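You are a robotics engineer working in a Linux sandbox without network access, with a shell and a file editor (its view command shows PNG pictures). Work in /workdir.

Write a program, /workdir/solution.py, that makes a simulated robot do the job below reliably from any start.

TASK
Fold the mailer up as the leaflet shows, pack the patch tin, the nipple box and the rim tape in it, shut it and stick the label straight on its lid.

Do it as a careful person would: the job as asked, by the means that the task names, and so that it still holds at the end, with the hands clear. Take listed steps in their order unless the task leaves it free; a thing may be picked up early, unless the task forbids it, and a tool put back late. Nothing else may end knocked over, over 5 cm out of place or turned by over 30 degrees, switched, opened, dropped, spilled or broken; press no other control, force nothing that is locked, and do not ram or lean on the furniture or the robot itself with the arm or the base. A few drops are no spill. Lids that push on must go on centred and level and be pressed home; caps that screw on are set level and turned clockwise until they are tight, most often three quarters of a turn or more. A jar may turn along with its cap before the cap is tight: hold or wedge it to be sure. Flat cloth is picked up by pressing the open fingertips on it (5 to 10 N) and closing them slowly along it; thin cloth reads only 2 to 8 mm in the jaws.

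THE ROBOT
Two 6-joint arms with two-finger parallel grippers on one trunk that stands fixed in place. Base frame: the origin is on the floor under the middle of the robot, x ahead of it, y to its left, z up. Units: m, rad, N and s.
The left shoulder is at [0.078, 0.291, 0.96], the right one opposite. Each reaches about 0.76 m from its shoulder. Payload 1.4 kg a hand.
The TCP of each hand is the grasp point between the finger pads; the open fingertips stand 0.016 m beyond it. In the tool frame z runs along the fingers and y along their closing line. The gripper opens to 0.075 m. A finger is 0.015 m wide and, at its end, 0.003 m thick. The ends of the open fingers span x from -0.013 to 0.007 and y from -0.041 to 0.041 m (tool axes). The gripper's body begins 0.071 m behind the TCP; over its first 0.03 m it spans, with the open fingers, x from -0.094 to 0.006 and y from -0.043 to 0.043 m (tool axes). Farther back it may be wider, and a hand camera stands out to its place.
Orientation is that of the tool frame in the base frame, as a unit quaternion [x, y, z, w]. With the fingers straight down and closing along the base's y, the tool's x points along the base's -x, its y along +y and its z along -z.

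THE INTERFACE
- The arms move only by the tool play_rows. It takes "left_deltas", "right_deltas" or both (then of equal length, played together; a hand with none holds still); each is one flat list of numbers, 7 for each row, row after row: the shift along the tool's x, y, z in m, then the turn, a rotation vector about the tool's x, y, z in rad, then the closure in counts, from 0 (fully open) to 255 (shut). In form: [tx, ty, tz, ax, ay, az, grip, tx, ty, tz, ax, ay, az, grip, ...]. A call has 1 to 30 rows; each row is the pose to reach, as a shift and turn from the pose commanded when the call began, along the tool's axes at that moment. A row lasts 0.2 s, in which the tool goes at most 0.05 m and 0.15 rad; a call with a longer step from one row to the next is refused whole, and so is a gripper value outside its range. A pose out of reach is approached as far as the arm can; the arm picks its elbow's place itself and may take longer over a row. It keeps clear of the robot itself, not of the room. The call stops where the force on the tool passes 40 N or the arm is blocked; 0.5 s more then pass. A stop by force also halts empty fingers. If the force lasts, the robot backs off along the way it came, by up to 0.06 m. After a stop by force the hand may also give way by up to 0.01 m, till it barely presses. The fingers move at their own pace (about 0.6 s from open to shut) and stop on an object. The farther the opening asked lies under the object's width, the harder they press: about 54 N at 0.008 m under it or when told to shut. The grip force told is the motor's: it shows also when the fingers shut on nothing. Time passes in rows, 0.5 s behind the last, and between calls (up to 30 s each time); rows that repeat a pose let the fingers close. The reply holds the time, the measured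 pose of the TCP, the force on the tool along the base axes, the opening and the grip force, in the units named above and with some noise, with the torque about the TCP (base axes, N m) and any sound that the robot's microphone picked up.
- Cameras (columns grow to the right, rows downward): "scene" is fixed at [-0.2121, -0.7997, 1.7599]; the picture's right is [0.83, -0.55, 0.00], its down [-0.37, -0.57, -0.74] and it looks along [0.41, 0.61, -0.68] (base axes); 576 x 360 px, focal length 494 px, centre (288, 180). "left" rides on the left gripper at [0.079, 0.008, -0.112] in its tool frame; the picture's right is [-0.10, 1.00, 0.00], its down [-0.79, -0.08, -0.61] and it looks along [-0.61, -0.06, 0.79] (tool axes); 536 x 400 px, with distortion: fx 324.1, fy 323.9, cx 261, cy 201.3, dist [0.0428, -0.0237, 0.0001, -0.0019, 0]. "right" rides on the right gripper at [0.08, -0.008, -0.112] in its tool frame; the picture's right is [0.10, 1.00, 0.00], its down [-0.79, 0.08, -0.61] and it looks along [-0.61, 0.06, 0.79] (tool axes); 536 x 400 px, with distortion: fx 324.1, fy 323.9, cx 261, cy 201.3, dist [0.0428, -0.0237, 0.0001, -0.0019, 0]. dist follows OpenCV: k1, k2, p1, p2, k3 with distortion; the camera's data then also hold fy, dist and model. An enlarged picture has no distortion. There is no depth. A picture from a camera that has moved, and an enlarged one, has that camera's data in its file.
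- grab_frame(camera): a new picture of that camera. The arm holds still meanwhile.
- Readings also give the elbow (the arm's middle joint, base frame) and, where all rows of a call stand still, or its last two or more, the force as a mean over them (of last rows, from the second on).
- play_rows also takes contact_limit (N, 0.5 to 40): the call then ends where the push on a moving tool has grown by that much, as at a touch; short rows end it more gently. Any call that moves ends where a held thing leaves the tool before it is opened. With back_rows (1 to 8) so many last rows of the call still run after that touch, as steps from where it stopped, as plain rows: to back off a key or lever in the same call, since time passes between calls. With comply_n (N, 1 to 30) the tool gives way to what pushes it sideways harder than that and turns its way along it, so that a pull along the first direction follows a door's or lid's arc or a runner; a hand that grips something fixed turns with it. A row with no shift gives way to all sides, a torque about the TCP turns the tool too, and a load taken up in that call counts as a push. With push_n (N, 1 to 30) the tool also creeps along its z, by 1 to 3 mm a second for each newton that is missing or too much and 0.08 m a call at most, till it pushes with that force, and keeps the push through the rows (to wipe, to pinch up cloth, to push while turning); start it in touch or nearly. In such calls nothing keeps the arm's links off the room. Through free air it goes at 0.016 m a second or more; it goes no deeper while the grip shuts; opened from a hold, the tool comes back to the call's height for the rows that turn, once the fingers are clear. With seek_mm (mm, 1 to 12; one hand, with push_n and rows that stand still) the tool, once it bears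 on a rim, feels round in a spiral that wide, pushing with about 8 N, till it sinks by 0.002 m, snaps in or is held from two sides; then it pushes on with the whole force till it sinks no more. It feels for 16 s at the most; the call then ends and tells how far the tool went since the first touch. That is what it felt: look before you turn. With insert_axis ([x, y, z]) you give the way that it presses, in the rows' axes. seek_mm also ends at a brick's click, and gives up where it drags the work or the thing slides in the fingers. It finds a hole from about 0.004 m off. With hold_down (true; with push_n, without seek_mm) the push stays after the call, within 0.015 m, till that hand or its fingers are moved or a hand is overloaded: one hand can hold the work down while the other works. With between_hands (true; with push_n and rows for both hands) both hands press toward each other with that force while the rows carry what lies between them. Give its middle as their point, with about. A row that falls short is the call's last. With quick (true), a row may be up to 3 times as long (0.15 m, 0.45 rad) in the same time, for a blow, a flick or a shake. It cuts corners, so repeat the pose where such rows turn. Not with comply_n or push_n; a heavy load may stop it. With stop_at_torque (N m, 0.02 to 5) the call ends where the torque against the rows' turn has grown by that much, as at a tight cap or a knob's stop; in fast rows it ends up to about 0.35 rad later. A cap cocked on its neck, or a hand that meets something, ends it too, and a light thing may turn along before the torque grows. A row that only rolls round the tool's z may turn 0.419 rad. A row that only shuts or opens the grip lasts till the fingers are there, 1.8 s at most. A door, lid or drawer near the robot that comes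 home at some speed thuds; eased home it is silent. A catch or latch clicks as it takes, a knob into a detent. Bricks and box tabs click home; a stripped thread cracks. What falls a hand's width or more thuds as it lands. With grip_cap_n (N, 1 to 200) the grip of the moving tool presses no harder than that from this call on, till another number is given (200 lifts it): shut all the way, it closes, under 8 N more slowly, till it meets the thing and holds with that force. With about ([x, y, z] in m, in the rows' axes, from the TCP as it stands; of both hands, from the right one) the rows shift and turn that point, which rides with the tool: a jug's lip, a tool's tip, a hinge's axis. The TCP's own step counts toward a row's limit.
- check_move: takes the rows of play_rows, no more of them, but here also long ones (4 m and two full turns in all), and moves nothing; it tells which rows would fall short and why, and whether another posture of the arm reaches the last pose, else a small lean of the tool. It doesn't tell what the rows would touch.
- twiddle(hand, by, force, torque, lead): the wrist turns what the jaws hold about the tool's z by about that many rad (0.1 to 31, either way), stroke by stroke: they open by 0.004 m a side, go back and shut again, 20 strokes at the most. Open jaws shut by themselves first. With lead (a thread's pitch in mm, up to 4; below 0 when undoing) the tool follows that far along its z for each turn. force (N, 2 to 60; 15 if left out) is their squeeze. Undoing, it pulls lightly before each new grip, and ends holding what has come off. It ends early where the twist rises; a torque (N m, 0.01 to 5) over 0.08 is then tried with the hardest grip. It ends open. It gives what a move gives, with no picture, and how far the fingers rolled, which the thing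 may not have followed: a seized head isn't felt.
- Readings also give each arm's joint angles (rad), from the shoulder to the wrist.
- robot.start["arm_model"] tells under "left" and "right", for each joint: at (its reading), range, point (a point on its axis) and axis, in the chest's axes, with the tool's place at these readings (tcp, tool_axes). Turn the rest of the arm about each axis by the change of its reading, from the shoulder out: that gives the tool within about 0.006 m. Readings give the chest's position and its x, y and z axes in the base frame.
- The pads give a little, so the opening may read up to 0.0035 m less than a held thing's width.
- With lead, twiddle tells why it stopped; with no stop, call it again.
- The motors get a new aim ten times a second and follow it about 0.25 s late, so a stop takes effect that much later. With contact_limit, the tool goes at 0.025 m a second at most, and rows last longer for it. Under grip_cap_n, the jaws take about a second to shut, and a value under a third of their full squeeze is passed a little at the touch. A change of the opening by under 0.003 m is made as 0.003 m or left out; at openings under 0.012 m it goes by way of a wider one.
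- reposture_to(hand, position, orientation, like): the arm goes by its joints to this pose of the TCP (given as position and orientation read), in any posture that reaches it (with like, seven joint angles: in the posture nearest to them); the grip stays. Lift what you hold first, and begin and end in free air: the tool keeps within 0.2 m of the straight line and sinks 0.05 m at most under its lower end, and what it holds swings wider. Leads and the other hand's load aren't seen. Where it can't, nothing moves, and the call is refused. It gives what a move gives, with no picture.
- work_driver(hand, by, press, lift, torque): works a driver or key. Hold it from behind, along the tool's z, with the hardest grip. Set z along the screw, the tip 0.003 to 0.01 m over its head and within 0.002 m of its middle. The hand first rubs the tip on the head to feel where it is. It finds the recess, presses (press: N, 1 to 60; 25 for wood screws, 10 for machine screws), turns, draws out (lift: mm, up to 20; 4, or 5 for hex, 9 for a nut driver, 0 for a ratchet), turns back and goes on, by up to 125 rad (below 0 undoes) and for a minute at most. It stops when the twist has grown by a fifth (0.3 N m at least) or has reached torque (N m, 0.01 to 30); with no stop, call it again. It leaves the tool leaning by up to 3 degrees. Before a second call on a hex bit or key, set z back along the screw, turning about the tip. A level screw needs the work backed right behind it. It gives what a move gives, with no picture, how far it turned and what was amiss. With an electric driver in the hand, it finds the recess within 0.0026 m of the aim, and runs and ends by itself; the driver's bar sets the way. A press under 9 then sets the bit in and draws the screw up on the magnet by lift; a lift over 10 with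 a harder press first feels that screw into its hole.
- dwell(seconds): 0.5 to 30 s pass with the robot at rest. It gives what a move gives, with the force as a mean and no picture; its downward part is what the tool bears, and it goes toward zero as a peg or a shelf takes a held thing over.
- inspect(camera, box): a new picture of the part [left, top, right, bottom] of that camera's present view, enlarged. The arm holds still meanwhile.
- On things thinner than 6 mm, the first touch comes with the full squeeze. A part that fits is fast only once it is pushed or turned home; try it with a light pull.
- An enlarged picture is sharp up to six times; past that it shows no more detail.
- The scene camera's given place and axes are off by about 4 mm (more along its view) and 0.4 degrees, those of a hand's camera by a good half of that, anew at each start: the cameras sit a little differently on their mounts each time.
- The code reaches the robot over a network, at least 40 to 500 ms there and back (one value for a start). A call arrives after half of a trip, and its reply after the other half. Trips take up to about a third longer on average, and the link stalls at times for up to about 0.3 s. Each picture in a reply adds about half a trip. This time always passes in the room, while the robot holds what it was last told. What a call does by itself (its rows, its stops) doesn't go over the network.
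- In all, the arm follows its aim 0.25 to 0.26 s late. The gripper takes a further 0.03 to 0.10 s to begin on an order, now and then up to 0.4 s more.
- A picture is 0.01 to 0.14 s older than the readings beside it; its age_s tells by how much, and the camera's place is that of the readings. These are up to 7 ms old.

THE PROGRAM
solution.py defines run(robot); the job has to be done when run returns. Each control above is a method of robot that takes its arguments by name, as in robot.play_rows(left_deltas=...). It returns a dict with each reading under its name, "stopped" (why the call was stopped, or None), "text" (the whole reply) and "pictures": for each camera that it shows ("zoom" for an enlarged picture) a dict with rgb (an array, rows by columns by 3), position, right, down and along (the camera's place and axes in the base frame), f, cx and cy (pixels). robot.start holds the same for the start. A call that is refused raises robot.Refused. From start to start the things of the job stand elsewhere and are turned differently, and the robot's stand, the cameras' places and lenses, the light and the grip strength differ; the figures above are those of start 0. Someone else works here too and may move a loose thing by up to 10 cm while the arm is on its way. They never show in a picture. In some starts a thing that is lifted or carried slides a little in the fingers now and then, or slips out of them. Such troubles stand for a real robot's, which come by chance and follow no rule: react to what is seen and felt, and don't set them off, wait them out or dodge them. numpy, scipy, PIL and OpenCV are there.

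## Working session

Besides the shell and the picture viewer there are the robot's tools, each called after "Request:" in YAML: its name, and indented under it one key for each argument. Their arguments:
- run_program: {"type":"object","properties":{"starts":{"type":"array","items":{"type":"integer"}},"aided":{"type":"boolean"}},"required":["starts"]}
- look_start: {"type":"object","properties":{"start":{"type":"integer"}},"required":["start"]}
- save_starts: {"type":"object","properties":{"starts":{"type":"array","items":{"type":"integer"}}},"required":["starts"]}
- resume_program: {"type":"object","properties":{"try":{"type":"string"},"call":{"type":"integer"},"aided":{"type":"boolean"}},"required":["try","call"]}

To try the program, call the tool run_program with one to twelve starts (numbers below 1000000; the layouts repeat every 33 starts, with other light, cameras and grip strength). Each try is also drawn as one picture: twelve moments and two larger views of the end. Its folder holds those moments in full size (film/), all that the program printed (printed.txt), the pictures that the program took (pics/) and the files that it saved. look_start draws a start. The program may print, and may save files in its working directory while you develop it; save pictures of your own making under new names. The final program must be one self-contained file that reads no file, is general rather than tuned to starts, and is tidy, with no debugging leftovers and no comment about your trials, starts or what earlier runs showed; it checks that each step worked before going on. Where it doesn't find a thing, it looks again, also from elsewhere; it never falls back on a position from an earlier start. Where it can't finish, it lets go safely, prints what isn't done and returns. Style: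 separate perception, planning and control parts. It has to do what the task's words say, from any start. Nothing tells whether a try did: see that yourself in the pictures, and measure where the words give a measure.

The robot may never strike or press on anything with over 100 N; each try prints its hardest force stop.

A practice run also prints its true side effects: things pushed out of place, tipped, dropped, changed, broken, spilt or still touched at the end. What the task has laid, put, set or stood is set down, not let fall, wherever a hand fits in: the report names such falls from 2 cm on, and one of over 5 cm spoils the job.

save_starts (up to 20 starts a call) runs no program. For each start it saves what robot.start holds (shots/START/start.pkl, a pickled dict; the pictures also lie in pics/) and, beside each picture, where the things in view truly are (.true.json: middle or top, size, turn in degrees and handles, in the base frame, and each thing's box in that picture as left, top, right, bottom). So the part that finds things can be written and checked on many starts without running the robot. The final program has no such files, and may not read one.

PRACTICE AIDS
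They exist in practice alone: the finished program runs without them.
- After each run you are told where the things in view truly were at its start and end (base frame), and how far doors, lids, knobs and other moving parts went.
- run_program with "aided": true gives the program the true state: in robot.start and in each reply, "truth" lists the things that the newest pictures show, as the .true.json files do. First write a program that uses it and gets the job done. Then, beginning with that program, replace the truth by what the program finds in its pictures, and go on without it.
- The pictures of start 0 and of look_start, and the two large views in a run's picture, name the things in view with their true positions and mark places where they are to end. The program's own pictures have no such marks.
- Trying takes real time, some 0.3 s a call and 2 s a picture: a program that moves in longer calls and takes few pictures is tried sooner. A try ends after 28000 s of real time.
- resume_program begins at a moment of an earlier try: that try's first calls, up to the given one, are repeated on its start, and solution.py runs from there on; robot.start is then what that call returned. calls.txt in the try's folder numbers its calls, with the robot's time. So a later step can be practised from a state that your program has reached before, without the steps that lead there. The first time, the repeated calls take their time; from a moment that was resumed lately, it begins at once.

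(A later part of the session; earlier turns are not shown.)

```bash
cd /workdir && cat p/j_job.py p/e_rig.py p/d_space.py p/h_plan.py
```

```text
# ---------------------------------------------------------------- the job

class Bench:
    """What is known of the bench, and the moves and looks that all steps share."""

    def __init__(self, robot):
        self.rig = Rig(robot)
        self.eyes = Eyes(self.rig)
        self.space = Space(TABLE)
        self.planner = Planner(self.space, self.rig.arms)
        self.mailer = self.label = self.holder = None
        self.firm, self.spares = {}, spares()

    def others(self, arm):
        other = self.rig.other(arm)
        return arm_points(other, other.aim_q, other.opening)

    def obstacles(self):
        return np.vstack([self.space.fixed()] + ([self.mailer.points()] if self.mailer else []))

    def go(self, arm, T, opening=None):
        """Takes a hand through free air to a pose."""
        legs = self.space.route(arm, arm.solve(T), max(arm.opening, opening or 0), self.obstacles(), self.others(arm))
        self.rig.swing(arm, legs, opening)

    def rest(self, arm, high=False):
        """Takes a hand out of the way: high up, or to where it sees the mailer."""
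        eye = self.eyes.wide.T[:3, 3]
        T = rest_pose(arm, eye, MIDDLE) if high else watch_pose(self.space, arm, eye, self.mailer)
        distance, angle = gap(arm.aim, T)
        if distance > 0.03 or angle > 0.1:
            self.go(arm, T)
        if arm.opening < 0.045:
            self.rig.grip(arm, OPEN)

    def rest_both(self, high=False):
        for arm in sorted(self.rig.arms, key=lambda arm: arm.aim[2, 3] + arm.sign * arm.aim[1, 3]):
            self.rest(arm, high)

    def track(self):
        views = [self.eyes.scene(self.mailer.points(), 0.04)] + [self.eyes.hand(arm) for arm in self.rig.arms]
        return Track(self.mailer, views, self.firm)

    def look(self, *worked):
        """Measures the mailer anew; `worked` are the creases that were bent since the last look."""
        lost = False
        for _ in range(4):
            self.rest_both(lost)
            track, guess = self.track(), self.mailer
            mailer = track.shape(CREASES if lost else worked)
            lost = track.share(PANELS) < 0.33
            if not lost:
                self.mailer = mailer
                if gap(mailer.T, guess.T)[0] < 0.035:
                    return
        raise Trouble("the mailer is lost from sight")

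    def confirm(self):
        """Makes sure that the mailer still lies where it was seen."""
        distance, angle = gap(self.track().fit.mailer.T, self.mailer.T)
        if distance > 0.012 or angle > 0.12:
            raise Trouble("the mailer has been moved")

    def seek_blank(self):
        """The flat blank as the scene camera sees it, and that view. Failing its own, a hand's view tells it where to look."""
        for arm in (None, *self.rig.arms):
            blank = Mailer(find_blank(self.eyes.hand(arm) if arm else self.eyes.scene(MIDDLE, 0.04)))
            wide = self.eyes.scene(blank.points(), 0.04)
            fit = Fit(blank, [wide], doubts(0.03, 4), (25, 16, 10, 6, 4, 3, 2, 2))
            if fit.found.sum() > 0.4 * fit.expected.sum():
                return fit.mailer, wide
        raise Trouble("the mailer's blank is not in sight")

    def calibrate(self, blank):
        """Finds both arms' errors from how the hands see the blank in many postures; gives the blank's true pose."""
        arms, T = self.rig.arms, blank.T
        sightings, fingertips = {arm: [] for arm in arms}, {}
        for arm in arms:
            tips = []
            for viewpoint in survey_poses(self.space, arm, blank.T, self.others(arm), 7):
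                self.go(arm, viewpoint, OPEN)
                view = self.eyes.hand(arm)
                seen = sight_blank(view, blank.bent({}, T), len(sightings[arm]) < 3)
                tips.append(sight_fingertips(view, arm.mount))
                fingertips[arm] = np.ma.median(np.ma.masked_invalid(tips), 0).filled(np.nan)
                if seen:
                    sightings[arm].append((view, *seen))
                    T = adjust(arms, sightings, fingertips, T)
            self.rest(arm, True)
        return T if all(len(found) > 3 for found in sightings.values()) else None

    def survey(self):
        """Finds the blank and, from how the cameras see it, the errors of both arms and of the scene camera."""
        self.rest_both(True)
        blank, _ = self.seek_blank()
        for _ in range(3):
            before, T = blank.T, self.calibrate(blank)
            blank, wide = self.seek_blank()
            if T is not None and gap(before, blank.T)[0] < 0.004:
                self.mailer = Mailer(T)
                self.space.front = self.mailer.points()[:, 0].min()
                return self.eyes.correct_scene(wide, Fit(self.mailer, [wide], doubts(), (20, 14, 9, 6, 4, 3, 2, 2)).cameras[0])
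            for arm in self.rig.arms:
                arm.errors = arm.usual_errors()
        raise Trouble("the hands' cameras do not make the blank out")

    def scout(self):
        """Looks over both sides of the table for the spares, the label and what else must not be touched."""
        views, found = [], {name: [] for name in PATTERNS}
        for arm in self.rig.arms:
            middle = vec(0.44, 0.35 * arm.sign, TABLE)
            side = [self.eyes.scene(middle + grid((-0.24, 0.24), (-0.27, 0.27), (0, 0.1)).T)]
            for y in (0.24, 0.4, 0.58):
                self.go(arm, scout_pose(self.space, arm, vec(0.42, y * arm.sign, TABLE), self.obstacles(), self.others(arm)), OPEN)
                side.append(self.eyes.hand(arm))
            self.rest(arm, True)
            for (name, pattern), view in itertools.product(PATTERNS.items(), side):
                T, score = pattern.find([view], pattern.area(middle, (0.24, 0.28)))
                found[name] += [(score + (view is not side[0]), T)] * int(score > SURE)
            views += side
        self.scouted = views  # dev
        for name, candidates in found.items():
            print("scout", name, [(T[:2, 3] * 1000, round(float(score), 2)) for score, T in candidates])  # dev
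            if candidates:
                self.note(name, max(candidates, key=lambda pair: pair[0])[1])
        row, driver = [spare.T[:3, 3] for spare in self.spares.values() if spare.T is not None], find_driver(views)
        if len(row) > 1:
            self.space.things["tray"] = tray_points(np.array(row))
        if driver is not None:
            self.space.things["driver"] = driver_points(driver)

    def note(self, name, top):
        """Takes note of where the top of a spare or the label was seen."""
        if name == "label":
            self.label, self.space.things["feeder"] = top, feeder_points(top)
        else:
            self.spares[name].lies(top)
            self.space.things[name] = self.spares[name].points()

    def overlook(self, target, slant=(0, 0), arm=None):
        """The view of a hand that goes above the target."""
        arm = arm or max(self.rig.arms, key=lambda arm: arm.sign * target[1])
        if self.holder is None:
            self.rest(self.rig.other(arm))
        self.go(arm, overlook_pose(self.space, arm, target, slant, self.obstacles(), self.others(arm)), OPEN)
        return self.eyes.hand(arm)

    def haunts(self, pattern, last):
        """Where to look for a thing: where it was, where the scene camera suggests, in the mailer, and all over the table."""
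        if last is not None:
            yield last[:3, 3]
        self.rest_both(high=True)
        yield pattern.find([self.eyes.scene()], pattern.area((0.45, 0), (0.27, 0.6)))[0][:3, 3]
        yield self.mailer.T[:3, 3]
        yield from grid((0.3, 0.52), (-0.4, -0.15, 0.15, 0.4), [TABLE]).T

    def locate(self, name, last):
        """Finds a spare or the label from close above; as shiny things glare, from more than one side if need be."""
        pattern = PATTERNS[name]
        for spot in self.haunts(pattern, last):
            for slant in ((0, 0), (0.35, 0), (0.1, 0.3), (0.1, -0.3)):
                view = self.overlook(vec(*spot[:2], pattern.height), slant)
                view.hide(self.mailer.raised(), 0.002)
                T, score = pattern.find([view], pattern.area(spot, 0.16))
                keepview(view, "locate"); print("locate", name, T[:2, 3] * 1000, "%.0f %.2f" % (heading(T), score))  # dev
                if score > SURE and norm((T[:3, 3] - spot)[:2]) < 0.05:
                    return self.note(name, T)
                spot = T[:3, 3] if score > SURE else spot
        raise Trouble(f"the {name} is not in sight")

# ---------------------------------------------------------------- control

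ROW = 0.2


class Rig:
    """Moves both arms along paths of true hand poses."""

    def __init__(self, robot):
        self.robot = robot
        self.left, self.right = self.arms = [Arm(side, robot.start) for side in ("left", "right")]
        self.sounds = []

    def other(self, arm):
        return self.right if arm is self.left else self.left

    def take(self, reply):
        for arm in self.arms:
            arm.read(reply)
        self.sounds += [sound for line in reply["text"].splitlines() if line.startswith("heard:") for sound in line[6:].split(",")]
        return reply["stopped"] or ("out of reach" if "short by" in reply["text"] else None)

    @staticmethod
    def paced(arm, stations, speed, spin):
        """Rows of motor angles from the first station through the others, at an even pace."""
        q = np.vstack(stations)
        q = np.vstack([np.linspace(a, b, 1 + int(np.abs(b - a).max() / 0.04), endpoint=False) for a, b in zip(q, q[1:])] + [q[-1]])
        T = arm.linkage.forward(q)[0]
        distance, angle = gap(T[:-1], T[1:])
        cost = np.maximum.reduce([distance / speed, angle / spin, np.abs(np.diff(q, axis=0)).max(1) / 0.9, 0 * angle + 1e-6])
        clock = np.r_[0, np.cumsum(cost)]
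        ticks = np.linspace(0, clock[-1], 1 + int(np.ceil(clock[-1] / ROW)))[1:]
        return np.stack([np.interp(ticks, clock, joint) for joint in q.T], 1)

    def play(self, arm, track, openings=None, **options):
        """Plays rows of motor angles. That card slips out of the jaws only matters where they are meant to be shut on it."""
        track = np.asarray(track)
        openings = np.clip(np.broadcast_to(arm.opening if openings is None else openings, len(track)), 0, OPEN)
        while len(track):
            q, opening = track[:30], openings[:30]
            steps = untwist(inv(arm.linkage.forward(arm.aim_q)[0]) @ arm.linkage.forward(q)[0])
            stopped = self.take(self.robot.play_rows(**{arm.side + "_deltas": np.c_[steps, 255 * (1 - opening / OPEN)].ravel().tolist()}, **options))
            done = np.abs(q - arm.q).max(1).argmin() + 1 if stopped else len(q)
            arm.aim_q, arm.opening = arm.q if stopped else q[-1], float(opening[done - 1])
            arm.trail += list(q[:done])
            track, openings = track[done:], openings[done:]
            if stopped and "contact_limit" in options:
                return
            if stopped and not ("left the tool" in stopped and arm.opening > 0 and arm.load is None):
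                raise Trouble(stopped)

    def rows(self, arm, stations, speed=0.08, spin=0.6):
        """Rows that take the hand along straight lines through the poses."""
        T = np.concatenate([arm.aim[None], np.reshape(stations, (-1, 4, 4))])
        distance, angle = gap(T[:-1], T[1:])
        counts = 1 + np.maximum(distance / 0.015, angle / 0.08).astype(int)
        q = arm.solve(np.concatenate([blend(a, b, np.arange(1, n + 1) / n) for a, b, n in zip(T, T[1:], counts)]))
        if arm.linkage.room(q[-1]) < -0.1 or arm.linkage.room(q).min() < -0.15:
            raise Trouble(f"the {arm.side} hand cannot reach {np.round(T[-1, :3, 3], 3)}")
        return self.paced(arm, [arm.aim_q, q], speed, spin)

    def move(self, arm, *stations, speed=0.08, spin=0.6, opening=None, **options):
        rows = self.rows(arm, np.concatenate([np.reshape(T, (-1, 4, 4)) for T in stations]), speed, spin)
        self.play(arm, rows, opening, **options)

    def trim(self, arm, T, within=0.001):
        """Makes up for what the soft joints leave between the hand and the pose; gives that allowance."""
        for _ in range(3):
            miss = arm.solve(T) - arm.q
            if norm(place(arm.at, TIP) - place(T, TIP)) < within and gap(arm.at, T)[1] < 0.02:
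                break
            self.play(arm, [arm.aim_q + 0.8 * miss])
        return arm.aim @ inv(T)

    def swing(self, arm, legs, opening=None):
        """Goes by the joints along a route's legs, fast only on the middle one; the fingers move on that one too."""
        rows, openings, arm.trail = [arm.aim_q], [], [arm.aim_q]
        for leg, speed, width in zip(legs, (0.06, 0.2, 0.05), (None, opening, opening)):
            if np.abs(np.array(leg) - rows[-1]).max() > 1e-6 or leg is legs[1]:
                rows += list(self.paced(arm, [rows[-1], *leg], speed, 0.68))
                openings += [arm.opening if width is None else width] * (len(rows) - 1 - len(openings))
        self.play(arm, rows[1:], openings)

    def retreat(self, arm, length=0.06):
        """Goes back by so much along the way that the hand came."""
        if arm.trail:
            way = np.array(arm.trail[::-1])
            far = np.flatnonzero(gap(arm.true(way), arm.at)[0] > length)
            self.play(arm, self.paced(arm, [arm.aim_q, way[:far[0] + 1 if len(far) else None]], 0.06, 0.5))

    def grip(self, arm, opening, **options):
        self.play(arm, [arm.aim_q], opening, **options)

    def wait(self, seconds):
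        self.take(self.robot.dwell(seconds=seconds))


# ---------------------------------------------------------------- model of the free space

TABLE = 0.73
SHELF = np.array([0.145, 0.42, 0.85])


def stand_distance(P):
    """Clearance of points from the shelf that carries the arms, and from the mast on it."""
    beyond = vec(P[..., 0], np.abs(P[..., 1]), P[..., 2]) - SHELF
    return np.minimum(norm(beyond.clip(0)) + beyond.max(-1).clip(None, 0) - 0.019, norm(P[..., :2]) - 0.035)


def finger_distance(P, opening):
    """Rough signed distance of points in the tool frame from the fingers."""
    x, y, up = P[..., 0], np.abs(P[..., 1]) - opening / 2, 0.016 - P[..., 2]
    slant = np.minimum((-x - 0.0045 - up) * 0.71, (-x + 0.06 - 2.2 * up) * 0.41)
    outer = y - 0.003 - np.maximum(0.17 * up, 0.33 * up - 0.0045)
    return np.maximum.reduce([-up, up - 0.08, x - 0.0065, -x - 0.094, slant, 0.04 * up - y, outer])


def body_distance(P, opening):
    """Rough signed distance of points in the tool frame from the gripper's body, its motor and the camera."""
    x, y, z = P[..., 0], np.abs(P[..., 1]), P[..., 2]
    plate = np.maximum.reduce([np.abs(x + 0.044) - 0.05, y - np.maximum(0.043, opening / 2 + 0.024), np.abs(z + 0.075) - 0.013])
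    motor = np.maximum(np.hypot(x + 0.044, y) - 0.03, np.abs(z + 0.14) - 0.055)
    camera = np.maximum.reduce([np.abs(x - 0.042) - 0.057, y - 0.02, np.abs(z + 0.12) - 0.016])
    return np.minimum.reduce([plate, motor, camera])


def line_distance(P, a, b):
    """The least distance of the points from each line between a and b."""
    way = b - a
    length = dot(way, way)[..., None]
    ahead = way @ P.T - dot(way, a)[..., None]
    along = np.clip(ahead / length, 0, 1)
    squares = dot(P, P) - 2 * a @ P.T + dot(a, a)[..., None] + along * (along * length - 2 * ahead)
    return np.sqrt(squares.min(-1, initial=1.0).clip(0))


def hand_parts(opening):
    """Points on the hand's convex parts, in the tool frame: lower and upper fingers, plate, motor, camera."""
    half = opening / 2 / MM
    wide = max(43, half + 24)
    levels = [grid(xs, np.add(ys, half), [z]).T for xs, ys, z in (((-4.5, 6.5), (0, 3), 16), ((-29, 6.5), (1, 8), -12),
                                                                 ((-56, -25, 6.5), (2, 17), -40), ((-93, -44, 6.5), (3, 22), -54))]
    fingers = [np.vstack(part) * [1, side, 1] for part in (levels[:3], levels[2:]) for side in SIDES]
    plate = grid((-94, -60, -27, 6.5), (-wide, -wide / 2, 0, wide / 2, wide), (-62, -88)).T
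    angle, z = grid(np.arange(0, 360, 45), (-110, -135, -160, -190))
    camera = grid((-15, 25, 65, 99), (-20, 20), (-104, -136)).T
    return [part * MM for part in (*fingers, plate, vec(-44 + 30 * cosd(angle), 30 * sind(angle), z), camera)]


def arm_parts(arm, q, opening):
    """Points on the convex parts of a hand and its arm."""
    ball, T = unit(np.vstack([np.eye(3), -np.eye(3), grid(SIDES, SIDES, SIDES).T])), arm.true(q)
    parts = [apply(T, part) for part in hand_parts(opening)]
    for a, b, radius in zip(*arm.linkage.bones(q), BONE_RADII):
        spine = np.linspace(a, b, 2 + int(norm(b - a) / 0.035))
        parts += [np.vstack([c + radius * ball, d + radius * ball]) for c, d in zip(spine, spine[1:])]
    return parts


def arm_points(arm, q, opening):
    return np.unique(np.vstack(arm_parts(arm, q, opening)), axis=0)


class Space:
    """Tells how much clearance postures have from the table, the robot and the things that stand about."""

    def __init__(self, table):
        self.table, self.front = table, 0.0
        self.things = {}

    def fixed(self, without=()):
        return np.vstack([np.zeros((0, 3))] + [points for name, points in self.things.items() if name not in without])

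    def own_margin(self, arm, q, T, opening):
        """Clearance from the joints' limits, the table (but for the fingertips), the robot's stand and the upper arm."""
        local = np.vstack(hand_parts(opening))
        hand = apply(T, local)
        starts, ends = arm.linkage.bones(q)
        joints, shoulder, upper = ends[..., 2:, :], starts[..., :1, :], ends[..., :1, :] - starts[..., :1, :]
        along = (dot(hand - shoulder, upper) / dot(upper, upper)).clip(-0.2, 1)
        low = hand[..., 2] - self.table + np.interp(local[:, 2], [-0.04, -0.012, 0.016], [0, 0.01, 1])
        hand_room = np.minimum.reduce([low, stand_distance(hand), norm(hand - shoulder - along[..., None] * upper) - 0.056])
        joint_room = np.minimum(joints[..., 2] - self.table, stand_distance(joints)) - BONE_RADII[2:]
        return np.minimum.reduce([arm.linkage.room(q) * 0.12, hand_room.min(-1), joint_room.min(-1)])

    @staticmethod
    def hand_margin(T, opening, points, fingers=True):
        """Clearance of the hand from the points."""
        if not len(points):
            return np.full(T.shape[:-2], 1.0)
        local = apply(inv(T).astype(np.float32), points.astype(np.float32))
        distance = body_distance(local, opening)
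        return (np.minimum(distance, finger_distance(local, opening)) if fingers else distance).min(-1)

    def arm_margin(self, arm, q, T, opening, points, fingers=True):
        """Clearance of the hand and the arm from the points."""
        bones = line_distance(points, *arm.linkage.bones(q)) - BONE_RADII
        return np.minimum(self.hand_margin(T, opening, points, fingers), bones.min(-1))

    def margin(self, arm, T, opening, points, touched=None, other=None, q=None, spare=0.0):
        """The least of all clearances for each pose. The fingers may meet the points in `touched`;
        `other` are points on the other arm. The robot's own limits count as so much roomier as `spare` says."""
        shape = T.shape[:-2]
        T = T.reshape(-1, 4, 4)
        q = arm.solve(T) if q is None else q.reshape(-1, 6)
        result = self.own_margin(arm, q, T, opening) + spare
        for group, fingers, kept in ((other, True, 0.018 - spare), (points, True, 0.0), (touched, False, 0.0)):
            alive = np.flatnonzero(result > -0.004)
            for i in (np.array_split(alive, len(alive) // 200 + 1) if group is not None and len(alive) else ()):
                result[i] = np.minimum(result[i], self.arm_margin(arm, q[i], T[i], opening, group, fingers) - kept)
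        return result.reshape(shape)

    def route(self, arm, goal, opening, points, other):
        """Legs from the arm's aim to the goal posture: out of the narrows, through free air, and into the narrows."""
        def margin(q):
            T = arm.true(q)
            load = apply(T, TIP[None] if arm.load is None else arm.load)
            room = np.minimum(self.margin(arm, T, opening, points, other=other, q=q, spare=0.012), load[..., 2].min(-1) - self.table)
            return room if arm.load is None else np.minimum(room, np.minimum(tree.query(load)[0], stand_distance(load)).min(-1))

        def stand_off(q):
            if margin(q) > 0.028:
                return q
            ways = unit(grid(*[(-1, -0.4, 0, 0.4, 1)] * 2, (0, 0.4, 1)).T)
            tracks = arm.solve(pose(ways[:, None] * np.linspace(0.01, 0.07, 7)[:, None]) @ arm.true(q))
            room = margin(tracks).clip(None, 0.028)
            best = np.argmax(room.sum(1) + 3 * room.min(1) + 2 * room[:, -1])
            return tracks[best, room[best].argmax()]

        def clear(wanted, *stations):
            return margin(np.vstack([np.linspace(a, b, 2 + int(np.abs(b - a).max() / 0.05)) for a, b in zip(stations, stations[1:])])).min() > wanted

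        tree = cKDTree(np.vstack([points, other]))
        start, end, random = stand_off(arm.aim_q), stand_off(goal), np.random.default_rng(0)
        for wanted in np.minimum((0.022, 0.012), margin(np.array([start, end])).min() - 0.003):
            if clear(wanted, start, end):
                return [start], [end], [goal]
            for count, shares in ((150, (0.5,)), (400, (0.1, 0.9))):
                scale = np.linspace(0.25, 1.5, count)[:, None, None]
                stray = scale * (random.normal(size=(count, len(shares), 6)) * [0.06, 0.06, 0.04, 0.25, 0.25, 0.25] + [0, 0, 0.08, 0, 0, 0])
                middle = arm.true(start + np.array(shares)[:, None] * (end - start))
                q = arm.solve(pose(middle[..., :3, 3] + stray[..., :3], rot(stray[..., 3:]) @ middle[..., :3, :3]))
                for stations in q[margin(q).min(1) > wanted][:40]:
                    if clear(wanted, start, *stations, end):
                        return [start], [*stations, end], [goal]
        raise Trouble(f"the {arm.side} hand finds no free way to {np.round(arm.true(goal)[:3, 3], 3)}")

# ---------------------------------------------------------------- planning

MIDDLE = grid(np.linspace(0.22, 0.72, 9), np.linspace(-0.3, 0.35, 11), [TABLE]).T


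def leaning(lean, toward, roll):
    """Tool orientations whose wrist leans from the vertical toward a heading, with the camera's side toward another."""
    up = vec(sind(lean) * cosd(toward), sind(lean) * sind(toward), cosd(lean))
    tilt = rot(unit(np.cross(EZ, up)) * np.radians(lean)[..., None])
    return tilt @ axes(-EZ, vec(cosd(roll), sind(roll), 0))


def hiding(arm, T, eye, points):
    """The share of the points that the arm hides from the eye, for each of its poses."""
    starts, ends = arm.linkage.bones(arm.solve(T))
    spine = np.concatenate([np.linspace(starts, ends, 5, axis=2).reshape(len(T), -1, 3), apply(T, grid((-0.05, 0.03), [0], (-0.1, -0.04)).T)], 1)
    return (norm(np.cross(spine[:, :, None] - eye, unit(points - eye))) < 0.055).any(1).mean(1)


def rest_pose(arm, eye, points):
    """A pose high up on the arm's own side in which it hides the least of these points from the eye."""
    x, y, lean = grid((0.2, 0.26, 0.32), (0.2, 0.3, 0.4, 0.5), (0, 30))
    z, home = 0.99 + lean * 0.002, np.degrees(np.arctan2(arm.linkage.foot[1] - y * arm.sign, arm.linkage.foot[0] - x))
    T = pose(vec(x, y * arm.sign, z), leaning(lean, home, home))
    return T[np.argmin(hiding(arm, T, eye, points) + 9 * (arm.linkage.room(arm.solve(T)) < 0.08) + 0.2 * norm(vec(x - 0.24, y - 0.36, z - 0.99)))]


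def watch_pose(space, arm, eye, mailer):
    """A pose at the mailer's side from which the hand sees it, out of the way of the other hand and of the eye."""
    x, y, z, lean, roll = grid((-0.15, -0.1, -0.05, 0), (0.19, 0.23, 0.27), (0.17, 0.21, 0.25), (0, 12, 24, 36), (-20, 0, 20))
    away, middle = np.degrees(np.arctan2(arm.sign * y, x - 0.01)), place(mailer.T, [0, 0.01, 0.05])
    T = pose(mailer.T[:3, 3] + vec(x, arm.sign * y, z), leaning(lean, away, away + roll))
    points, sight = mailer.points()[::4], place(inv(T), middle) - arm.mount[:3, 3]
    tight = np.maximum(0.025 - space.margin(arm, T, OPEN, np.vstack([space.fixed(), points])), 0)
    cost = 3 * hiding(arm, T, eye, points[::4]) + 3 * norm(unit(sight) - unit([-0.43, 0, 0.9])) + norm(sight) + np.abs(x + 0.07)
    return T[np.argmin(cost + 100 * tight + 10 * (0.13 - arm.sign * T[:, 1, 3]).clip(0))]


def viewpoints(arm, target, distances, aside=30):
    """Hand poses from which its camera looks down at the target, and sees it so many degrees aside of the tool's z."""
    lean, toward, roll, distance = grid((10, 25, 40, 55), np.arange(0, 360, 30), np.arange(0, 360, 30), distances)
    R = leaning(lean, toward, roll)
    sight = R @ vec(-sind(aside), 0, cosd(aside))
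    return pose(target - sight * distance[:, None] - R @ arm.mount[:3, 3], R)[sight[:, 2] < -0.72]


def overlook_pose(space, arm, target, slant, points, other):
    """A pose from which a hand looks down at the target; `slant` is the wished level part of its line of sight."""
    T = viewpoints(arm, target, (0.23, 0.28, 0.33), 23)
    sight = target - place(T, arm.mount[:3, 3])
    tight = (0.03 - space.margin(arm, T, OPEN, points, other=other, spare=0.015)).clip(0)
    return T[np.argmin(100 * tight + norm(unit(sight)[:, :2] - slant) + norm(sight) + 0.08 * np.abs(arm.solve(T) - arm.aim_q).max(1))]


def scout_pose(space, arm, target, points, other):
    """A high pose, not far out, from which a hand sees a strip of the table from its front to its back."""
    T = viewpoints(arm, target, (0.34, 0.39, 0.44), 21)
    hand = apply(T, np.vstack(hand_parts(OPEN)))
    T = T[(hand[..., 2].min(1) > TABLE + 0.18) & (hand[..., 0].max(1) < 0.57) & (np.abs(hand[..., 1]).max(1) < 0.48)]
    T = T[space.margin(arm, T, OPEN, points, other=other, spare=0.015) > 0.03]
    sight = unit(target - place(T, arm.mount[:3, 3]))
    return T[np.argmin(norm(sight[:, :2]) + 0.6 * np.abs(T[:, 1, 1]) + 0.08 * np.abs(arm.solve(T) - arm.aim_q).max(1))]


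def survey_poses(space, arm, blank, other, count):
    """Poses as unlike as may be from which a hand sees the flat blank, in the order of a short tour."""
    T = viewpoints(arm, place(blank, [0, 0.03, 0]), (0.27, 0.33))
    hand = apply(T, np.vstack(hand_parts(OPEN)))
    T = T[(hand[..., 2].min(1) > space.table + 0.11) & (hand[..., 0].max(1) < 0.64)]
    T = T[space.margin(arm, T, OPEN, space.fixed(), other=other) > 0.025]
    q = arm.solve(T)
    apart = norm((q[:, None] - q[None]) * [1, 1, 1, 1.2, 1.5, 0.6])
    chosen = [int(norm(q - arm.aim_q).argmin())]
    while len(chosen) < count:
        chosen.append(int(apart[chosen].min(0).argmax()))
    tours = [[chosen[0], *order] for order in itertools.permutations(chosen[1:])]
    return T[min(tours, key=lambda tour: np.abs(np.diff(q[tour + chosen[:1]], axis=0)).max(1).sum())]
```

```bash
cd /workdir && grep -h -B2 -A2 "short by" runs/072_start*/log.txt | cut -c1-330 | head -40; cat p/b_arm.py
```

```text
== turn_ears_in
sweep left beL [0.0, -41, 13, -78, 11, -45, 43] room 7 | right base [0.048, -0.03, 0.0, 11, 0.114] room 7 
  [237] TEXT right hand out of reach, approached as far as the arm can: row 5 (row 5: the arm would meet the robot's body; short by 0.004 m and 0.0 rad)
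TROUBLE out of reach
[242] t=463 s21: at 328.7,21.6,-5.3 front=82 back=81 feR=-9 iR=-4 feL=-6 tL=5 0.78 
--
[237] t=542 s19: at 331.2,68.8,-5.0 front=81 back=74 lid=-3 beR=83 feL=86 beL=86 0.75 
sweep right feR [0.0, 45, 17, -9, -29, -13, -0.288] room 7 | left base [-0.158, 0.005, 66, 2, 0.382] room 17 
  [243] TEXT right hand out of reach, approached as far as the arm can: row 13 (row 13: the arm would meet the robot's body; short by 0.008 m and 0.0 rad)
TROUBLE out of reach
[250] t=572 s20: at 331.1,68.6,-5.0 front=82 back=74 beR=83 feL=86 beL=85 0.74 
--
[75] t=147 s3: at 346.2,94.2,-32.2 front=27 0.90 
sweep left front [0.034, -22, -16, -130, 0.0, 14, 0.0] room 17 | right base [0.029, 0.12, 160, 27, -0.917] room 17 
  [81] TEXT left hand out of reach, approached as far as the arm can: row 8 (row 8: the arm would meet the robot's body; short by 0.007 m and 0.0 rad)
TROUBLE out of reach
[88] t=172 s4: at 346.2,94.4,-32.2 front=27 0.90 
sweep left front [0.034, -22, -16, -130, 0.0, 14, 0.0] room 17 | right base [0.029, 0.12, 160, 27, -0.917] room 17 
  [94] TEXT left hand out of reach, approached as far as the arm can: row 8 (row 8: the arm would meet the robot's body; short by 0.004 m and 0.0 rad)
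TROUBLE out of reach
[101] t=196 s5: at 346.2,94.4,-32.2 front=27 0.90 
sweep left front [0.034, -22, -16, -130, 0.0, 14, 0.0] room 17 | right base [0.029, 0.12, 160, 27, -0.917] room 17 
  [107] TEXT left hand out of reach, approached as far as the arm can: row 8 (row 8: the arm would meet the robot's body; short by 0.01 m and 0.0 rad)
TROUBLE out of reach
[114] t=221 s6: at 346.3,94.4,-32.2 front=27 0.91 
sweep left front [0.028, -17, -19, 20, 0.0, 6, 0.0] room 20 | right base [-0.025, 0.12, 150, 8, -0.52] room 17 
  [120] TEXT left hand out of reach, approached as far as the arm can: row 23 (row 23: the arm would meet the robot's body; short by 0.005 m and 0.0 rad)
TROUBLE out of reach
[128] t=253 s7: at 346.3,94.4,-32.2 front=27 0.91 

# ---------------------------------------------------------------- model of the arms

JOINTS = [0, 1, 3, 4, 5, 6]
OPEN = 75 * MM
TIP = np.array([1, 0, 16]) * MM

# An arm's errors: joint zeros, camera mount (shift, turn), foot shift, foot tilt.
ERROR_MEAN = np.array([0, -6, 5, 7, 0, 0, 0.3, 0, 3.4, 2, 1, 0, 4, 0, -1.5, 0, -17]) / 1000
ERROR_MIRRORED = np.array([-2, 0, 0, 0, 2, 5, 0, 0, 0, 0, 0, 0, 0, 0.7, 0, 10, 0]) / 1000
ERROR_SPREAD = np.array([15, 12, 10, 35, 40, 40, 2.2, 2.2, 2.7, 4, 4, 4, 4, 3, 3, 5, 5]) / 1000
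FLEX = np.array([1.0, 0.2, 13.5, 15, -10]) / 1000
MASSES = np.array([1.2, 0.9, 0.4, 0.4, 0.8])
BONE_RADII = np.array([40, 40, 44, 38, 36, 32]) * MM
STIFFNESS = np.array([250, 220, 95, 18, 13, 10])


class Linkage:
    """Closed-form kinematics. Angles: swing, lift, elbow, wrist pitch, wrist side, roll."""

    def __init__(self, model, chest):
        points = apply(chest, np.array(model["point"])[JOINTS])
        ways = unit(np.array(model["axis"])[JOINTS] @ chest[:3, :3].T)
        u, _, vt = np.linalg.svd(np.array(model["tool_axes"]).T)
        tool = chest @ pose(model["tcp"], u @ vt)
        along = np.linalg.lstsq(np.stack([ways[4], -ways[5]], 1), points[5] - points[4], rcond=None)[0][0]
        wrist = points[4] + along * ways[4]
        self.wrist = place(inv(tool), wrist)
        self.foot = points[0]
        self.shoulder = np.array([norm((points[1] - points[0])[:2]), points[1][2]])
        self.links = norm(np.array([points[2] - points[1], points[3] - points[2], wrist - points[3]]))
        mirror = np.sign(ways[0][2])
        signs = np.array([mirror, 1, 1, 1, mirror, mirror])
        zeros = np.array([0, 0, 0.24, -0.24, np.pi / 2, 0])
        self.limits = np.sort((np.array(model["range"])[JOINTS] - zeros[:, None]) * signs[:, None], 1)

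    @staticmethod
    def plane(swing):
        ahead = vec(np.cos(swing), np.sin(swing), 0)
        return ahead, np.cross(EZ, ahead), lambda a: np.sin(a)[..., None] * ahead + np.cos(a)[..., None] * EZ

    def forward(self, q):
        """The tool's pose; the places of shoulder, elbow, knuckle and wrist; the axes of the last five joints."""
        ahead, left, along = self.plane(q[..., 0])
        pitches = np.cumsum(q[..., 1:4], -1)
        joints = [self.foot * [1, 1, 0] + self.shoulder[0] * ahead + self.shoulder[1] * EZ]
        for i in range(3):
            joints.append(joints[-1] + self.links[i] * along(pitches[..., i]))
        across = along(pitches[..., 2] + np.pi / 2)
        z = np.cos(q[..., 4:5]) * along(pitches[..., 2]) - np.sin(q[..., 4:5]) * left
        R = axes(z, np.cos(q[..., 5:]) * across + np.sin(q[..., 5:]) * np.cross(z, across))
        return pose(joints[3] - R @ self.wrist, R), np.stack(joints, -2), np.stack([left, left, left, across, z], -2)

    def bones(self, q):
        """Both ends of upper arm, elbow, forearm, knuckle, wrist motor and hand motor; BONE_RADII tells how thick they are."""
        T, joints, ways = self.forward(q)
        shoulder, elbow, knuckle, wrist = np.moveaxis(joints, -2, 0)
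        line = unit(knuckle - elbow)
        corner = elbow + 0.014 * line + 0.058 * np.cross(line, ways[..., 0, :])
        return (np.stack([shoulder, elbow, corner, knuckle, wrist, wrist], -2),
                np.stack([elbow, corner, knuckle, wrist, wrist - 0.07 * ways[..., 3, :], wrist + 0.05 * T[..., :3, 2]], -2))

    def inverse(self, T):
        """Angles for the poses; one that is too far gets an elbow angle below zero."""
        x, z, wrist = T[..., :3, 0], T[..., :3, 2], place(T, self.wrist)
        swing = np.arctan2(wrist[..., 1] - self.foot[1], wrist[..., 0] - self.foot[0])
        ahead, left, along = self.plane(swing)
        pitch = np.arctan2(dot(z, ahead), z[..., 2]) % (2 * np.pi)
        span = wrist - self.links[2] * along(pitch) - self.foot * [1, 1, 0] - self.shoulder[0] * ahead - self.shoulder[1] * EZ
        upper, lower = self.links[:2]
        cosine = (dot(span, span) - upper ** 2 - lower ** 2) / (2 * upper * lower)
        elbow = np.arccos(np.clip(cosine, -1, 1))
        lift = (np.arctan2(dot(span, ahead), span[..., 2]) + 1) % (2 * np.pi) - 1
        lift = lift - np.arctan2(lower * np.sin(elbow), upper + lower * np.cos(elbow))
        across = along(pitch + np.pi / 2)
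        return vec(swing, lift, elbow - np.maximum(cosine - 1, 0), pitch - lift - elbow,
                   -np.arcsin(np.clip(dot(z, left), -1, 1)), np.arctan2(dot(np.cross(across, x), z), dot(across, x)))

    def room(self, q):
        """How far (rad) the postures stay from the limits and from a stretched elbow or a wrist turned square."""
        room = np.minimum(q - self.limits[:, 0], self.limits[:, 1] - q)
        room[..., 2] = np.minimum(room[..., 2], (q[..., 2] - 0.25) / 2)
        room[..., 4] -= 0.15
        return room.min(-1)


class Arm:
    """One arm: what it was told, what it reads, and where its hand truly is."""

    def __init__(self, side, start):
        self.side = side
        self.sign = 1 if side == "left" else -1
        self.linkage = Linkage(start["arm_model"][side], pose(start["chest position"], np.array(start["chest axes"]).T))
        self.errors = self.usual_errors()
        self.mount = None
        self.read(start)
        self.aim_q = self.q
        self.opening = OPEN
        self.trail = []
        self.load = None

    def usual_errors(self):
        return ERROR_MEAN + self.sign * ERROR_MIRRORED

    def read(self, reply):
        R = Rotation.from_quat(reply[self.side + "_orientation"]).as_matrix()
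        self.q = self.linkage.inverse(pose(reply[self.side + "_position"], R))
        self.force = np.array(reply[self.side + "_wrist_force"])
        self.width = reply[self.side + "_grip_width"]
        self.squeeze = reply[self.side + "_grasp_force"]

    def bend(self, q, errors):
        """What the links' angles have beyond the motors' readings."""
        T, joints, ways = self.linkage.forward(q)
        hand = place(T, self.linkage.wrist + [0.02, 0, 0.05])[..., None, :]
        centres = np.concatenate([(joints[..., :2, :] + joints[..., 1:3, :]) / 2, joints[..., 2:, :], hand], -2)
        moments = np.cumsum((centres * MASSES[:, None])[..., ::-1, :], -2)[..., ::-1, :]
        levers = moments - np.cumsum(MASSES[::-1])[::-1, None] * joints[..., [0, 1, 2, 3, 3], :]
        sag = FLEX * -9.81 * np.cross(ways, levers)[..., 2]
        return errors[:6] + np.concatenate([0 * sag[..., :1], sag], -1)

    def footing(self, errors):
        R, foot = rot([errors[15], errors[16], 0]), self.linkage.foot
        return pose(foot - R @ foot + errors[12:15], R)

    def true(self, q, errors=None):
        errors = self.errors if errors is None else errors
        return self.footing(errors) @ self.linkage.forward(q + self.bend(q, errors))[0]

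    def camera(self, q, errors=None):
        errors = self.errors if errors is None else errors
        return self.true(q, errors) @ self.mount @ twist(errors[6:12])

    def solve(self, T):
        """Motor angles that put the hand truly at the poses."""
        links = self.linkage.inverse(inv(self.footing(self.errors)) @ T)
        return links - self.bend(links, self.errors)

    def pushing(self, T, force, point=TIP):
        """The aims that make a point of the hand push with this force while it is held up at the poses."""
        q = self.solve(T)
        near = place(self.linkage.forward(q[..., None, :] + 1e-6 * np.eye(7, 6))[0], np.asarray(point)[..., None, :])
        return self.true(q + dot(near[..., :6, :] - near[..., 6:, :], np.asarray(force)[..., None, :]) / 1e-6 / STIFFNESS)

    @property
    def at(self):
        return self.true(self.q)

    @property
    def aim(self):
        return self.true(self.aim_q)
```

```bash
cd /workdir && sed -n 74,84p runs/072_start4/calls.txt | cut -c1-260; ls runs/072_start4 | head -30; cat off.py; sed -n 1,40p t_c.py
```

```text
74 147.9 s grab_frame
75 148.3 s grab_frame
76 155.8 s play_rows
77 156.0 s inspect
78 156.3 s grab_frame
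79 156.7 s grab_frame
80 159.8 s play_rows
81 162.2 s play_rows
82 164.6 s play_rows
83 168.9 s play_rows
84 170.7 s play_rows
calls.txt
film
film.png
log.txt
pics
printed.txt
s01.pkl
s01_look.look
s01_look.png
s02_wait.png
s03.pkl
s03_look.look
s03_look.png
s04.pkl
s04_look.look
s04_look.png
s05.pkl
s05_look.look
s05_look.png
s06.pkl
s06_look.look
s06_look.png
s07.pkl
s07_look.look
s07_look.png
scout.views
solution.py
import glob, pickle, sys, time, json
for f in sorted(glob.glob("/workdir/p/[a-y]_*.py")): exec(open(f).read())
np.set_printoptions(precision=3, suppress=True, linewidth=200)
class Dummy:
    def __init__(s, n=3): s.start = pickle.load(open(f'/workdir/shots/{n}/start.pkl', 'rb')); s.n = 0
exec(open('/workdir/dev.py').read()); del print; np.set_printoptions(precision=3)
import tools
def pic(p): return View(tools.load(p))
def truth_of(n):
    out={}
    for c in ('scene','left','right'):
        d=json.load(open(f'/workdir/shots/{n}/pics/000_{c}.true.json'))
        for t in (d if isinstance(d,list) else d['things']): out[t['name']]=t
    return list(out.values())
exec(open('/workdir/off.py').read())
b=restore(Dummy(),'028_start3/placed.pkl'); L,R=b.rig.arms; b.space.things={}
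for a in (L,R): a.aim_q=a.solve(pose([0.22,0.42*a.sign,0.99],axes(-EZ,-EX)))
def M(x,y,yaw,ang={}): return Mailer(shift(x,y,0.7315)@turn(EZ,yaw-90.)).bent(ang)
POSES=[(0.36,0,0),(0.38,0,0),(0.33,0.05,-12),(0.36,0.09,3),(0.37,0.05,6),(0.35,0.04,-9)]
def why(options,arms=None,top=2):
    for arm in arms or (L,R):
        res=[]
        for st in options:
            tot=np.ones(len(st.stations[0][1])); parts=[]
            for stage,T,op,sh in st.stations:
                q=arm.solve(T); card=sh.parted(st.touched)[1]; card=card[card[:,2]>0.735]
                p=np.stack([arm.linkage.room(q)*0.12,b.space.own_margin(arm,q,T,op),b.space.arm_margin(arm,q,T,op,card),b.space.arm_margin(arm,q,T,op,sh.parted(st.touched)[0],False)]); parts.append(p)
            parts=np.array(parts); tot=parts.min((0,1))
            for i in np.argsort(-tot)[:top]: res.append((tot[i],st,i,parts[:,:,i]))
        for t,st,i,p in sorted(res,key=lambda r:-r[0])[:top]:
            k,j=np.unravel_index(p.argmin(),p.shape); q=arm.solve(st.stations[k][1][i]); lim=np.minimum(q-arm.linkage.limits[:,0],arm.linkage.limits[:,1]-q); lim[2]=min(lim[2],(q[2]-.25)/2); lim[4]-=.15
            print('    ',arm.side,tag(st.touched[0]),(np.array([g[i] for g in st.grips])).round() if hasattr(st,'grips') else i,'%.0f'%(t*1e3),['joint%d'%lim.argmin(),'table/stand','card','touched'][j],'at',st.stations[k][0],show(st.stations[k][3])[12:], '| mins',(p.min(0)*1e3).round())
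b.planner=PL=Planner(b.space,b.rig.arms); b.space.front=0.2
def say(f,*a):
    t0=time.time(); s=f(*a)
    print('  ',desc(s) if s else 'none','| '+desc(s.hold) if s and s.hold else '','%.1fs'%(time.time()-t0)); return s
def near(st,i,arm):
    for stage,T,op,sh in st.stations:
        best=(9,)
        for n in PANELS:
            if n in st.touched: continue
            P=sh.parted([n])[0]; P=P[P[:,2]>0.735]
            if not len(P): continue
            l=apply(inv(T[i]),P); d=np.minimum(body_distance(l,op),finger_distance(l,op)); k=d.argmin()
            if d[k]<best[0]: best=(d[k],tag(n),(l[k]*1e3).round(),(place(inv(sh.T),P[k])*1e3).round())
        print(stage,'%.0f'%(best[0]*1e3),best[1:],'tip',(place(inv(sh.T)@T[i],TIP)*1e3).round())
def why(make,bounds,arm,other=None):
    s=search(b.space,arm,make,bounds,other); explain(s,other); return s
def explain(s,other=None):
    arm=s.arm; rows=[]
    for stage,T,op,sh in zip(s.stages,s.poses,s.openings,s.shapes):
        q=arm.solve(T); lim=np.minimum(q-arm.linkage.limits[:,0],arm.linkage.limits[:,1]-q); lim[2]=min(lim[2],(q[2]-.25)/2); lim[4]-=.15
        c=[(arm.linkage.room(q)*0.12-1e-6,'joint%d'%lim.argmin()),(b.space.own_margin(arm,q,T,op),'own')]
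        for n in PANELS:
```

```bash
cd /workdir && sed -n 258,356p p/i_strokes.py
```

```text
    for fold in [mailer[name] - 12] + [fold for fold in (60, 82, 104, 124, 143, angle) if fold > mailer[name]]:
        x, y = outer_face(mailer.bent({name: fold}), C, name, 0.043)
        opening = y + CARD / 2 + np.interp(fold, (40, 104, 130), (0.025, 0.007, 0))
        T = C @ prod(x, y, 0, opening / 2 + 0.003 * (fold < 90), z, slant, flip)
        if not strokes.stations:
            strokes.add("in", T @ shift(z=-0.04), opening, mailer)
        strokes.add("over", T, opening, mailer.bent({name: max(fold, mailer[name])}))
    strokes.add("out", T @ shift(z=-0.085), 0.058, mailer.bent({name: sprung(angle) - 3}))
    return strokes


def tucks(mailer, z, slant, flip):
    """One fingertip leads the creased flap down and the lid with it, till the other comes to bear on the lid. Together they
    take the flap in behind the front wall. Then the first lets go and the second pushes the lid shut."""
    C, strokes = mailer.crease("lid"), Strokes(["lid", "flap"], np.abs(z) * 0.2 + np.abs(slant) * 0.0002)
    for lid, flap, tilt in ((0, 0, 0), (12, 68, 0), (20, 84, 0), (27, 100, -3), (33, 117, -5), (49, 117, 11), (65, 117, 27)):
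        shape = mailer.bent({"lid": max(lid, mailer["lid"]), "flap": max(flap, mailer["flap"])})
        corner, normal = outer_face(shape, C, "flap", 0.04), vec(-sind(shape["lid"]), cosd(shape["lid"]))
        tilt += max(0, shape["lid"] - max(lid, 30))
        opening = min(0.06, (normal @ corner + CARD / 2) / cosd(shape["lid"] - tilt) + 0.0004 * (117 - flap))
        T = C @ prod(*corner, tilt, opening / 2, z, slant, flip)
        if not lid:
            strokes.add("in", shift(z=0.03) @ T, opening, mailer)
        strokes.add("over" if flap < 100 else "pinch", T, opening, shape)
    reach = (corner + opening * vec(sind(tilt), -cosd(tilt))) @ vec(cosd(lid), sind(lid))
    for lid, flap, tilt, opening in ((67, 104, 14, 0.054), (70, 102, 5, 0.068), (80, 96, 0, 0.068), (90, 90, 0, 0.068)):
        shape = mailer.bent({"lid": lid, "flap": flap})
        T = C @ prod(*outer_face(shape, C, "lid", reach), tilt, -opening / 2, z, slant, flip)
        strokes.add("shut", T, opening, shape)
    strokes.add("out", shift(z=0.04) @ T, opening, shape)
    return strokes


def carries(mailer, spare, goal, spins, spin, along, slant, lean, tilt):
    """The jaws take a spare across its sides, turned by one of the `spins` from its x, and set it down at the goal, where they
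    close along x and the hand leans toward -y. They may lean aside as they take it, and tilt it on an edge as they set it down."""
    spin = spin if spare.round else np.array(spins)[(spin / 360 * len(spins)).astype(int) % len(spins)]
    width = np.where(spin % 180 == 0, *spare.size[:2])
    R = axes(vec(0, sind(slant), -cosd(slant)), -EY)
    height = 0.004 + 0.0055 * sind(slant) + width / 2 * np.abs(sind(lean))
    grip, wide = shift(z=height) @ pose(vec(0, along, 0) - R @ TIP, R), min(OPEN, spare.size[1 if spins == (90, 270) else 0] + 0.018)
    pick = spare.T @ turn(EZ, spin) @ shift(z=height) @ turn(EY, lean) @ shift(z=-height) @ grip
    edge = shift(np.sign(tilt) * width / 2)
    down = goal @ edge @ turn(EY, tilt) @ inv(edge) @ grip
    nudge, rise = pose(spare.nudge * goal[:3, 1]), shift(z=0.095)
    strokes = Strokes([None], 0.0003 * np.abs(lean) + 0.00015 * np.abs(tilt) + 0.2 * np.abs(along) + 0.0003 * (slant - 35).clip(0))
    for stage, T, opening in (("in", shift(z=0.045) @ pick, wide), ("pick", pick, wide), ("lift", rise @ pick, width.max()),
                              ("above", pose(-0.04 * goal[:3, 1]) @ rise @ down, width.max()), ("down", rise @ nudge @ down, width.max()),
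                              ("down", shift(z=0.05) @ nudge @ down, width.max()), ("down", shift(z=0.004) @ nudge @ down, width.max()),
                              ("set", down, width.max() + 0.005), ("out", rise @ down, width.max() + 0.005)):
        strokes.add(stage, T, opening, mailer)
    return strokes


def labellings(mailer, label, side, way, across, deep, tilt, roll, laid_tilt, laid_roll, flip):
    """The jaws take a corner of the label that stands out over the feeder's lip, coming from its front turned by `way` to
    its side, and peel it off across its width. They lay it on the lid, far edge first, and keep the corner raised."""
    back = vec(side * sind(way), -cosd(way), 0)
    R = axes(-back, np.where(flip < 0, -1, 1)[..., None] * np.cross(back, EZ))
    grip, goal = pose(vec(side * (THIRD[0] - across), deep - THIRD[1], 0) - R @ TIP, R), label_place(mailer)
    depth = np.minimum(across / sind(way).clip(0.01), deep / cosd(way).clip(0.01))
    strokes = Strokes([None], 0.6 * (0.014 - depth).clip(0) + 0.00005 * (tilt + roll + laid_roll) + 0.00015 * laid_tilt)
    T = label @ bent_corner(side, roll, tilt) @ grip
    under = place(inv(label) @ T, TIP)[:, 2] - 0.02 * cosd(tilt) * cosd(roll)
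    strokes.cost = strokes.cost + (under + 0.004).clip(0)
    strokes.add("in", pose(0.03 * back @ label[:3, :3].T) @ T, 0.04, mailer)
    for opening in (0.04, 0.02, 0.0):
        strokes.add("take", T, opening, mailer)
    for share, rise in ((0.5, 0.001), (1, 0.003), (1, 0.04), (1, 0.08)):
        strokes.add("peel", shift(z=rise) @ label @ bent_corner(side, roll + share * (32 - roll).clip(0), tilt) @ grip, 0.0, mailer)
    for rows, rise in ((2, 0.05), (2, 0.012), (2, 0), (1, 0), (0, 0)):
        corner = bent_corner(side, laid_roll, laid_tilt)
        far = rows * vec(-side * THIRD[0], THIRD[1], 0)
        T = shift(z=rise) @ goal @ pose(far - place(pose(R=corner[:, :3, :3]), far)) @ corner @ grip
        strokes.add("above" if rise else "lay", T, 0.0, mailer)
    strokes.add("open", T, 0.008, mailer)
    strokes.add("out", T @ shift(z=-0.035), 0.008, mailer)
    return strokes


def taps(mailer, label, spots, opening, way, slant, flip):
    """Both fingertips come down on the label on the lid, either side of each of these spots on it."""
    strokes = Strokes(["lid", "flap", "front", "back"] + [(part, side) for part in ("wing", "top", "inner", "outer") for side in SIDES], np.abs(slant) * 0.0002)
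    for x, y in spots:
        T = label @ shift(x, y) @ turn(EZ, way) @ turn(EX, 90) @ prod(0, 0, 90, 0, 0, slant, flip)
        strokes.add("in", shift(z=0.02) @ T, opening, mailer)
        strokes.add("down", T, opening, mailer)
    return strokes


def grips(mailer, wall, shapes, z, slant, flip):
    """The jaws take the front wall or a finished side wall from above and keep it through the shapes."""
    single = wall == "front"
    touched = [wall] if single else [(part, wall[1]) for part in ("outer", "top", "inner", "front ear", "back ear")]
    strokes = Strokes(touched, np.abs(slant) * 0.0001 + ((np.abs(z) < 0.028) if single else (np.abs(z) > 0.04)))
    grip = shift(y=0 if single else PANELS["top", 1].length / 2) @ clasp(0.048, z, slant, flip)
    strokes.add("in", mailer.frame(wall) @ shift(0.04) @ grip, 0.036, mailer)
    strokes.add("over", mailer.frame(wall) @ grip, 0.036, mailer)
    for shape in shapes:
```

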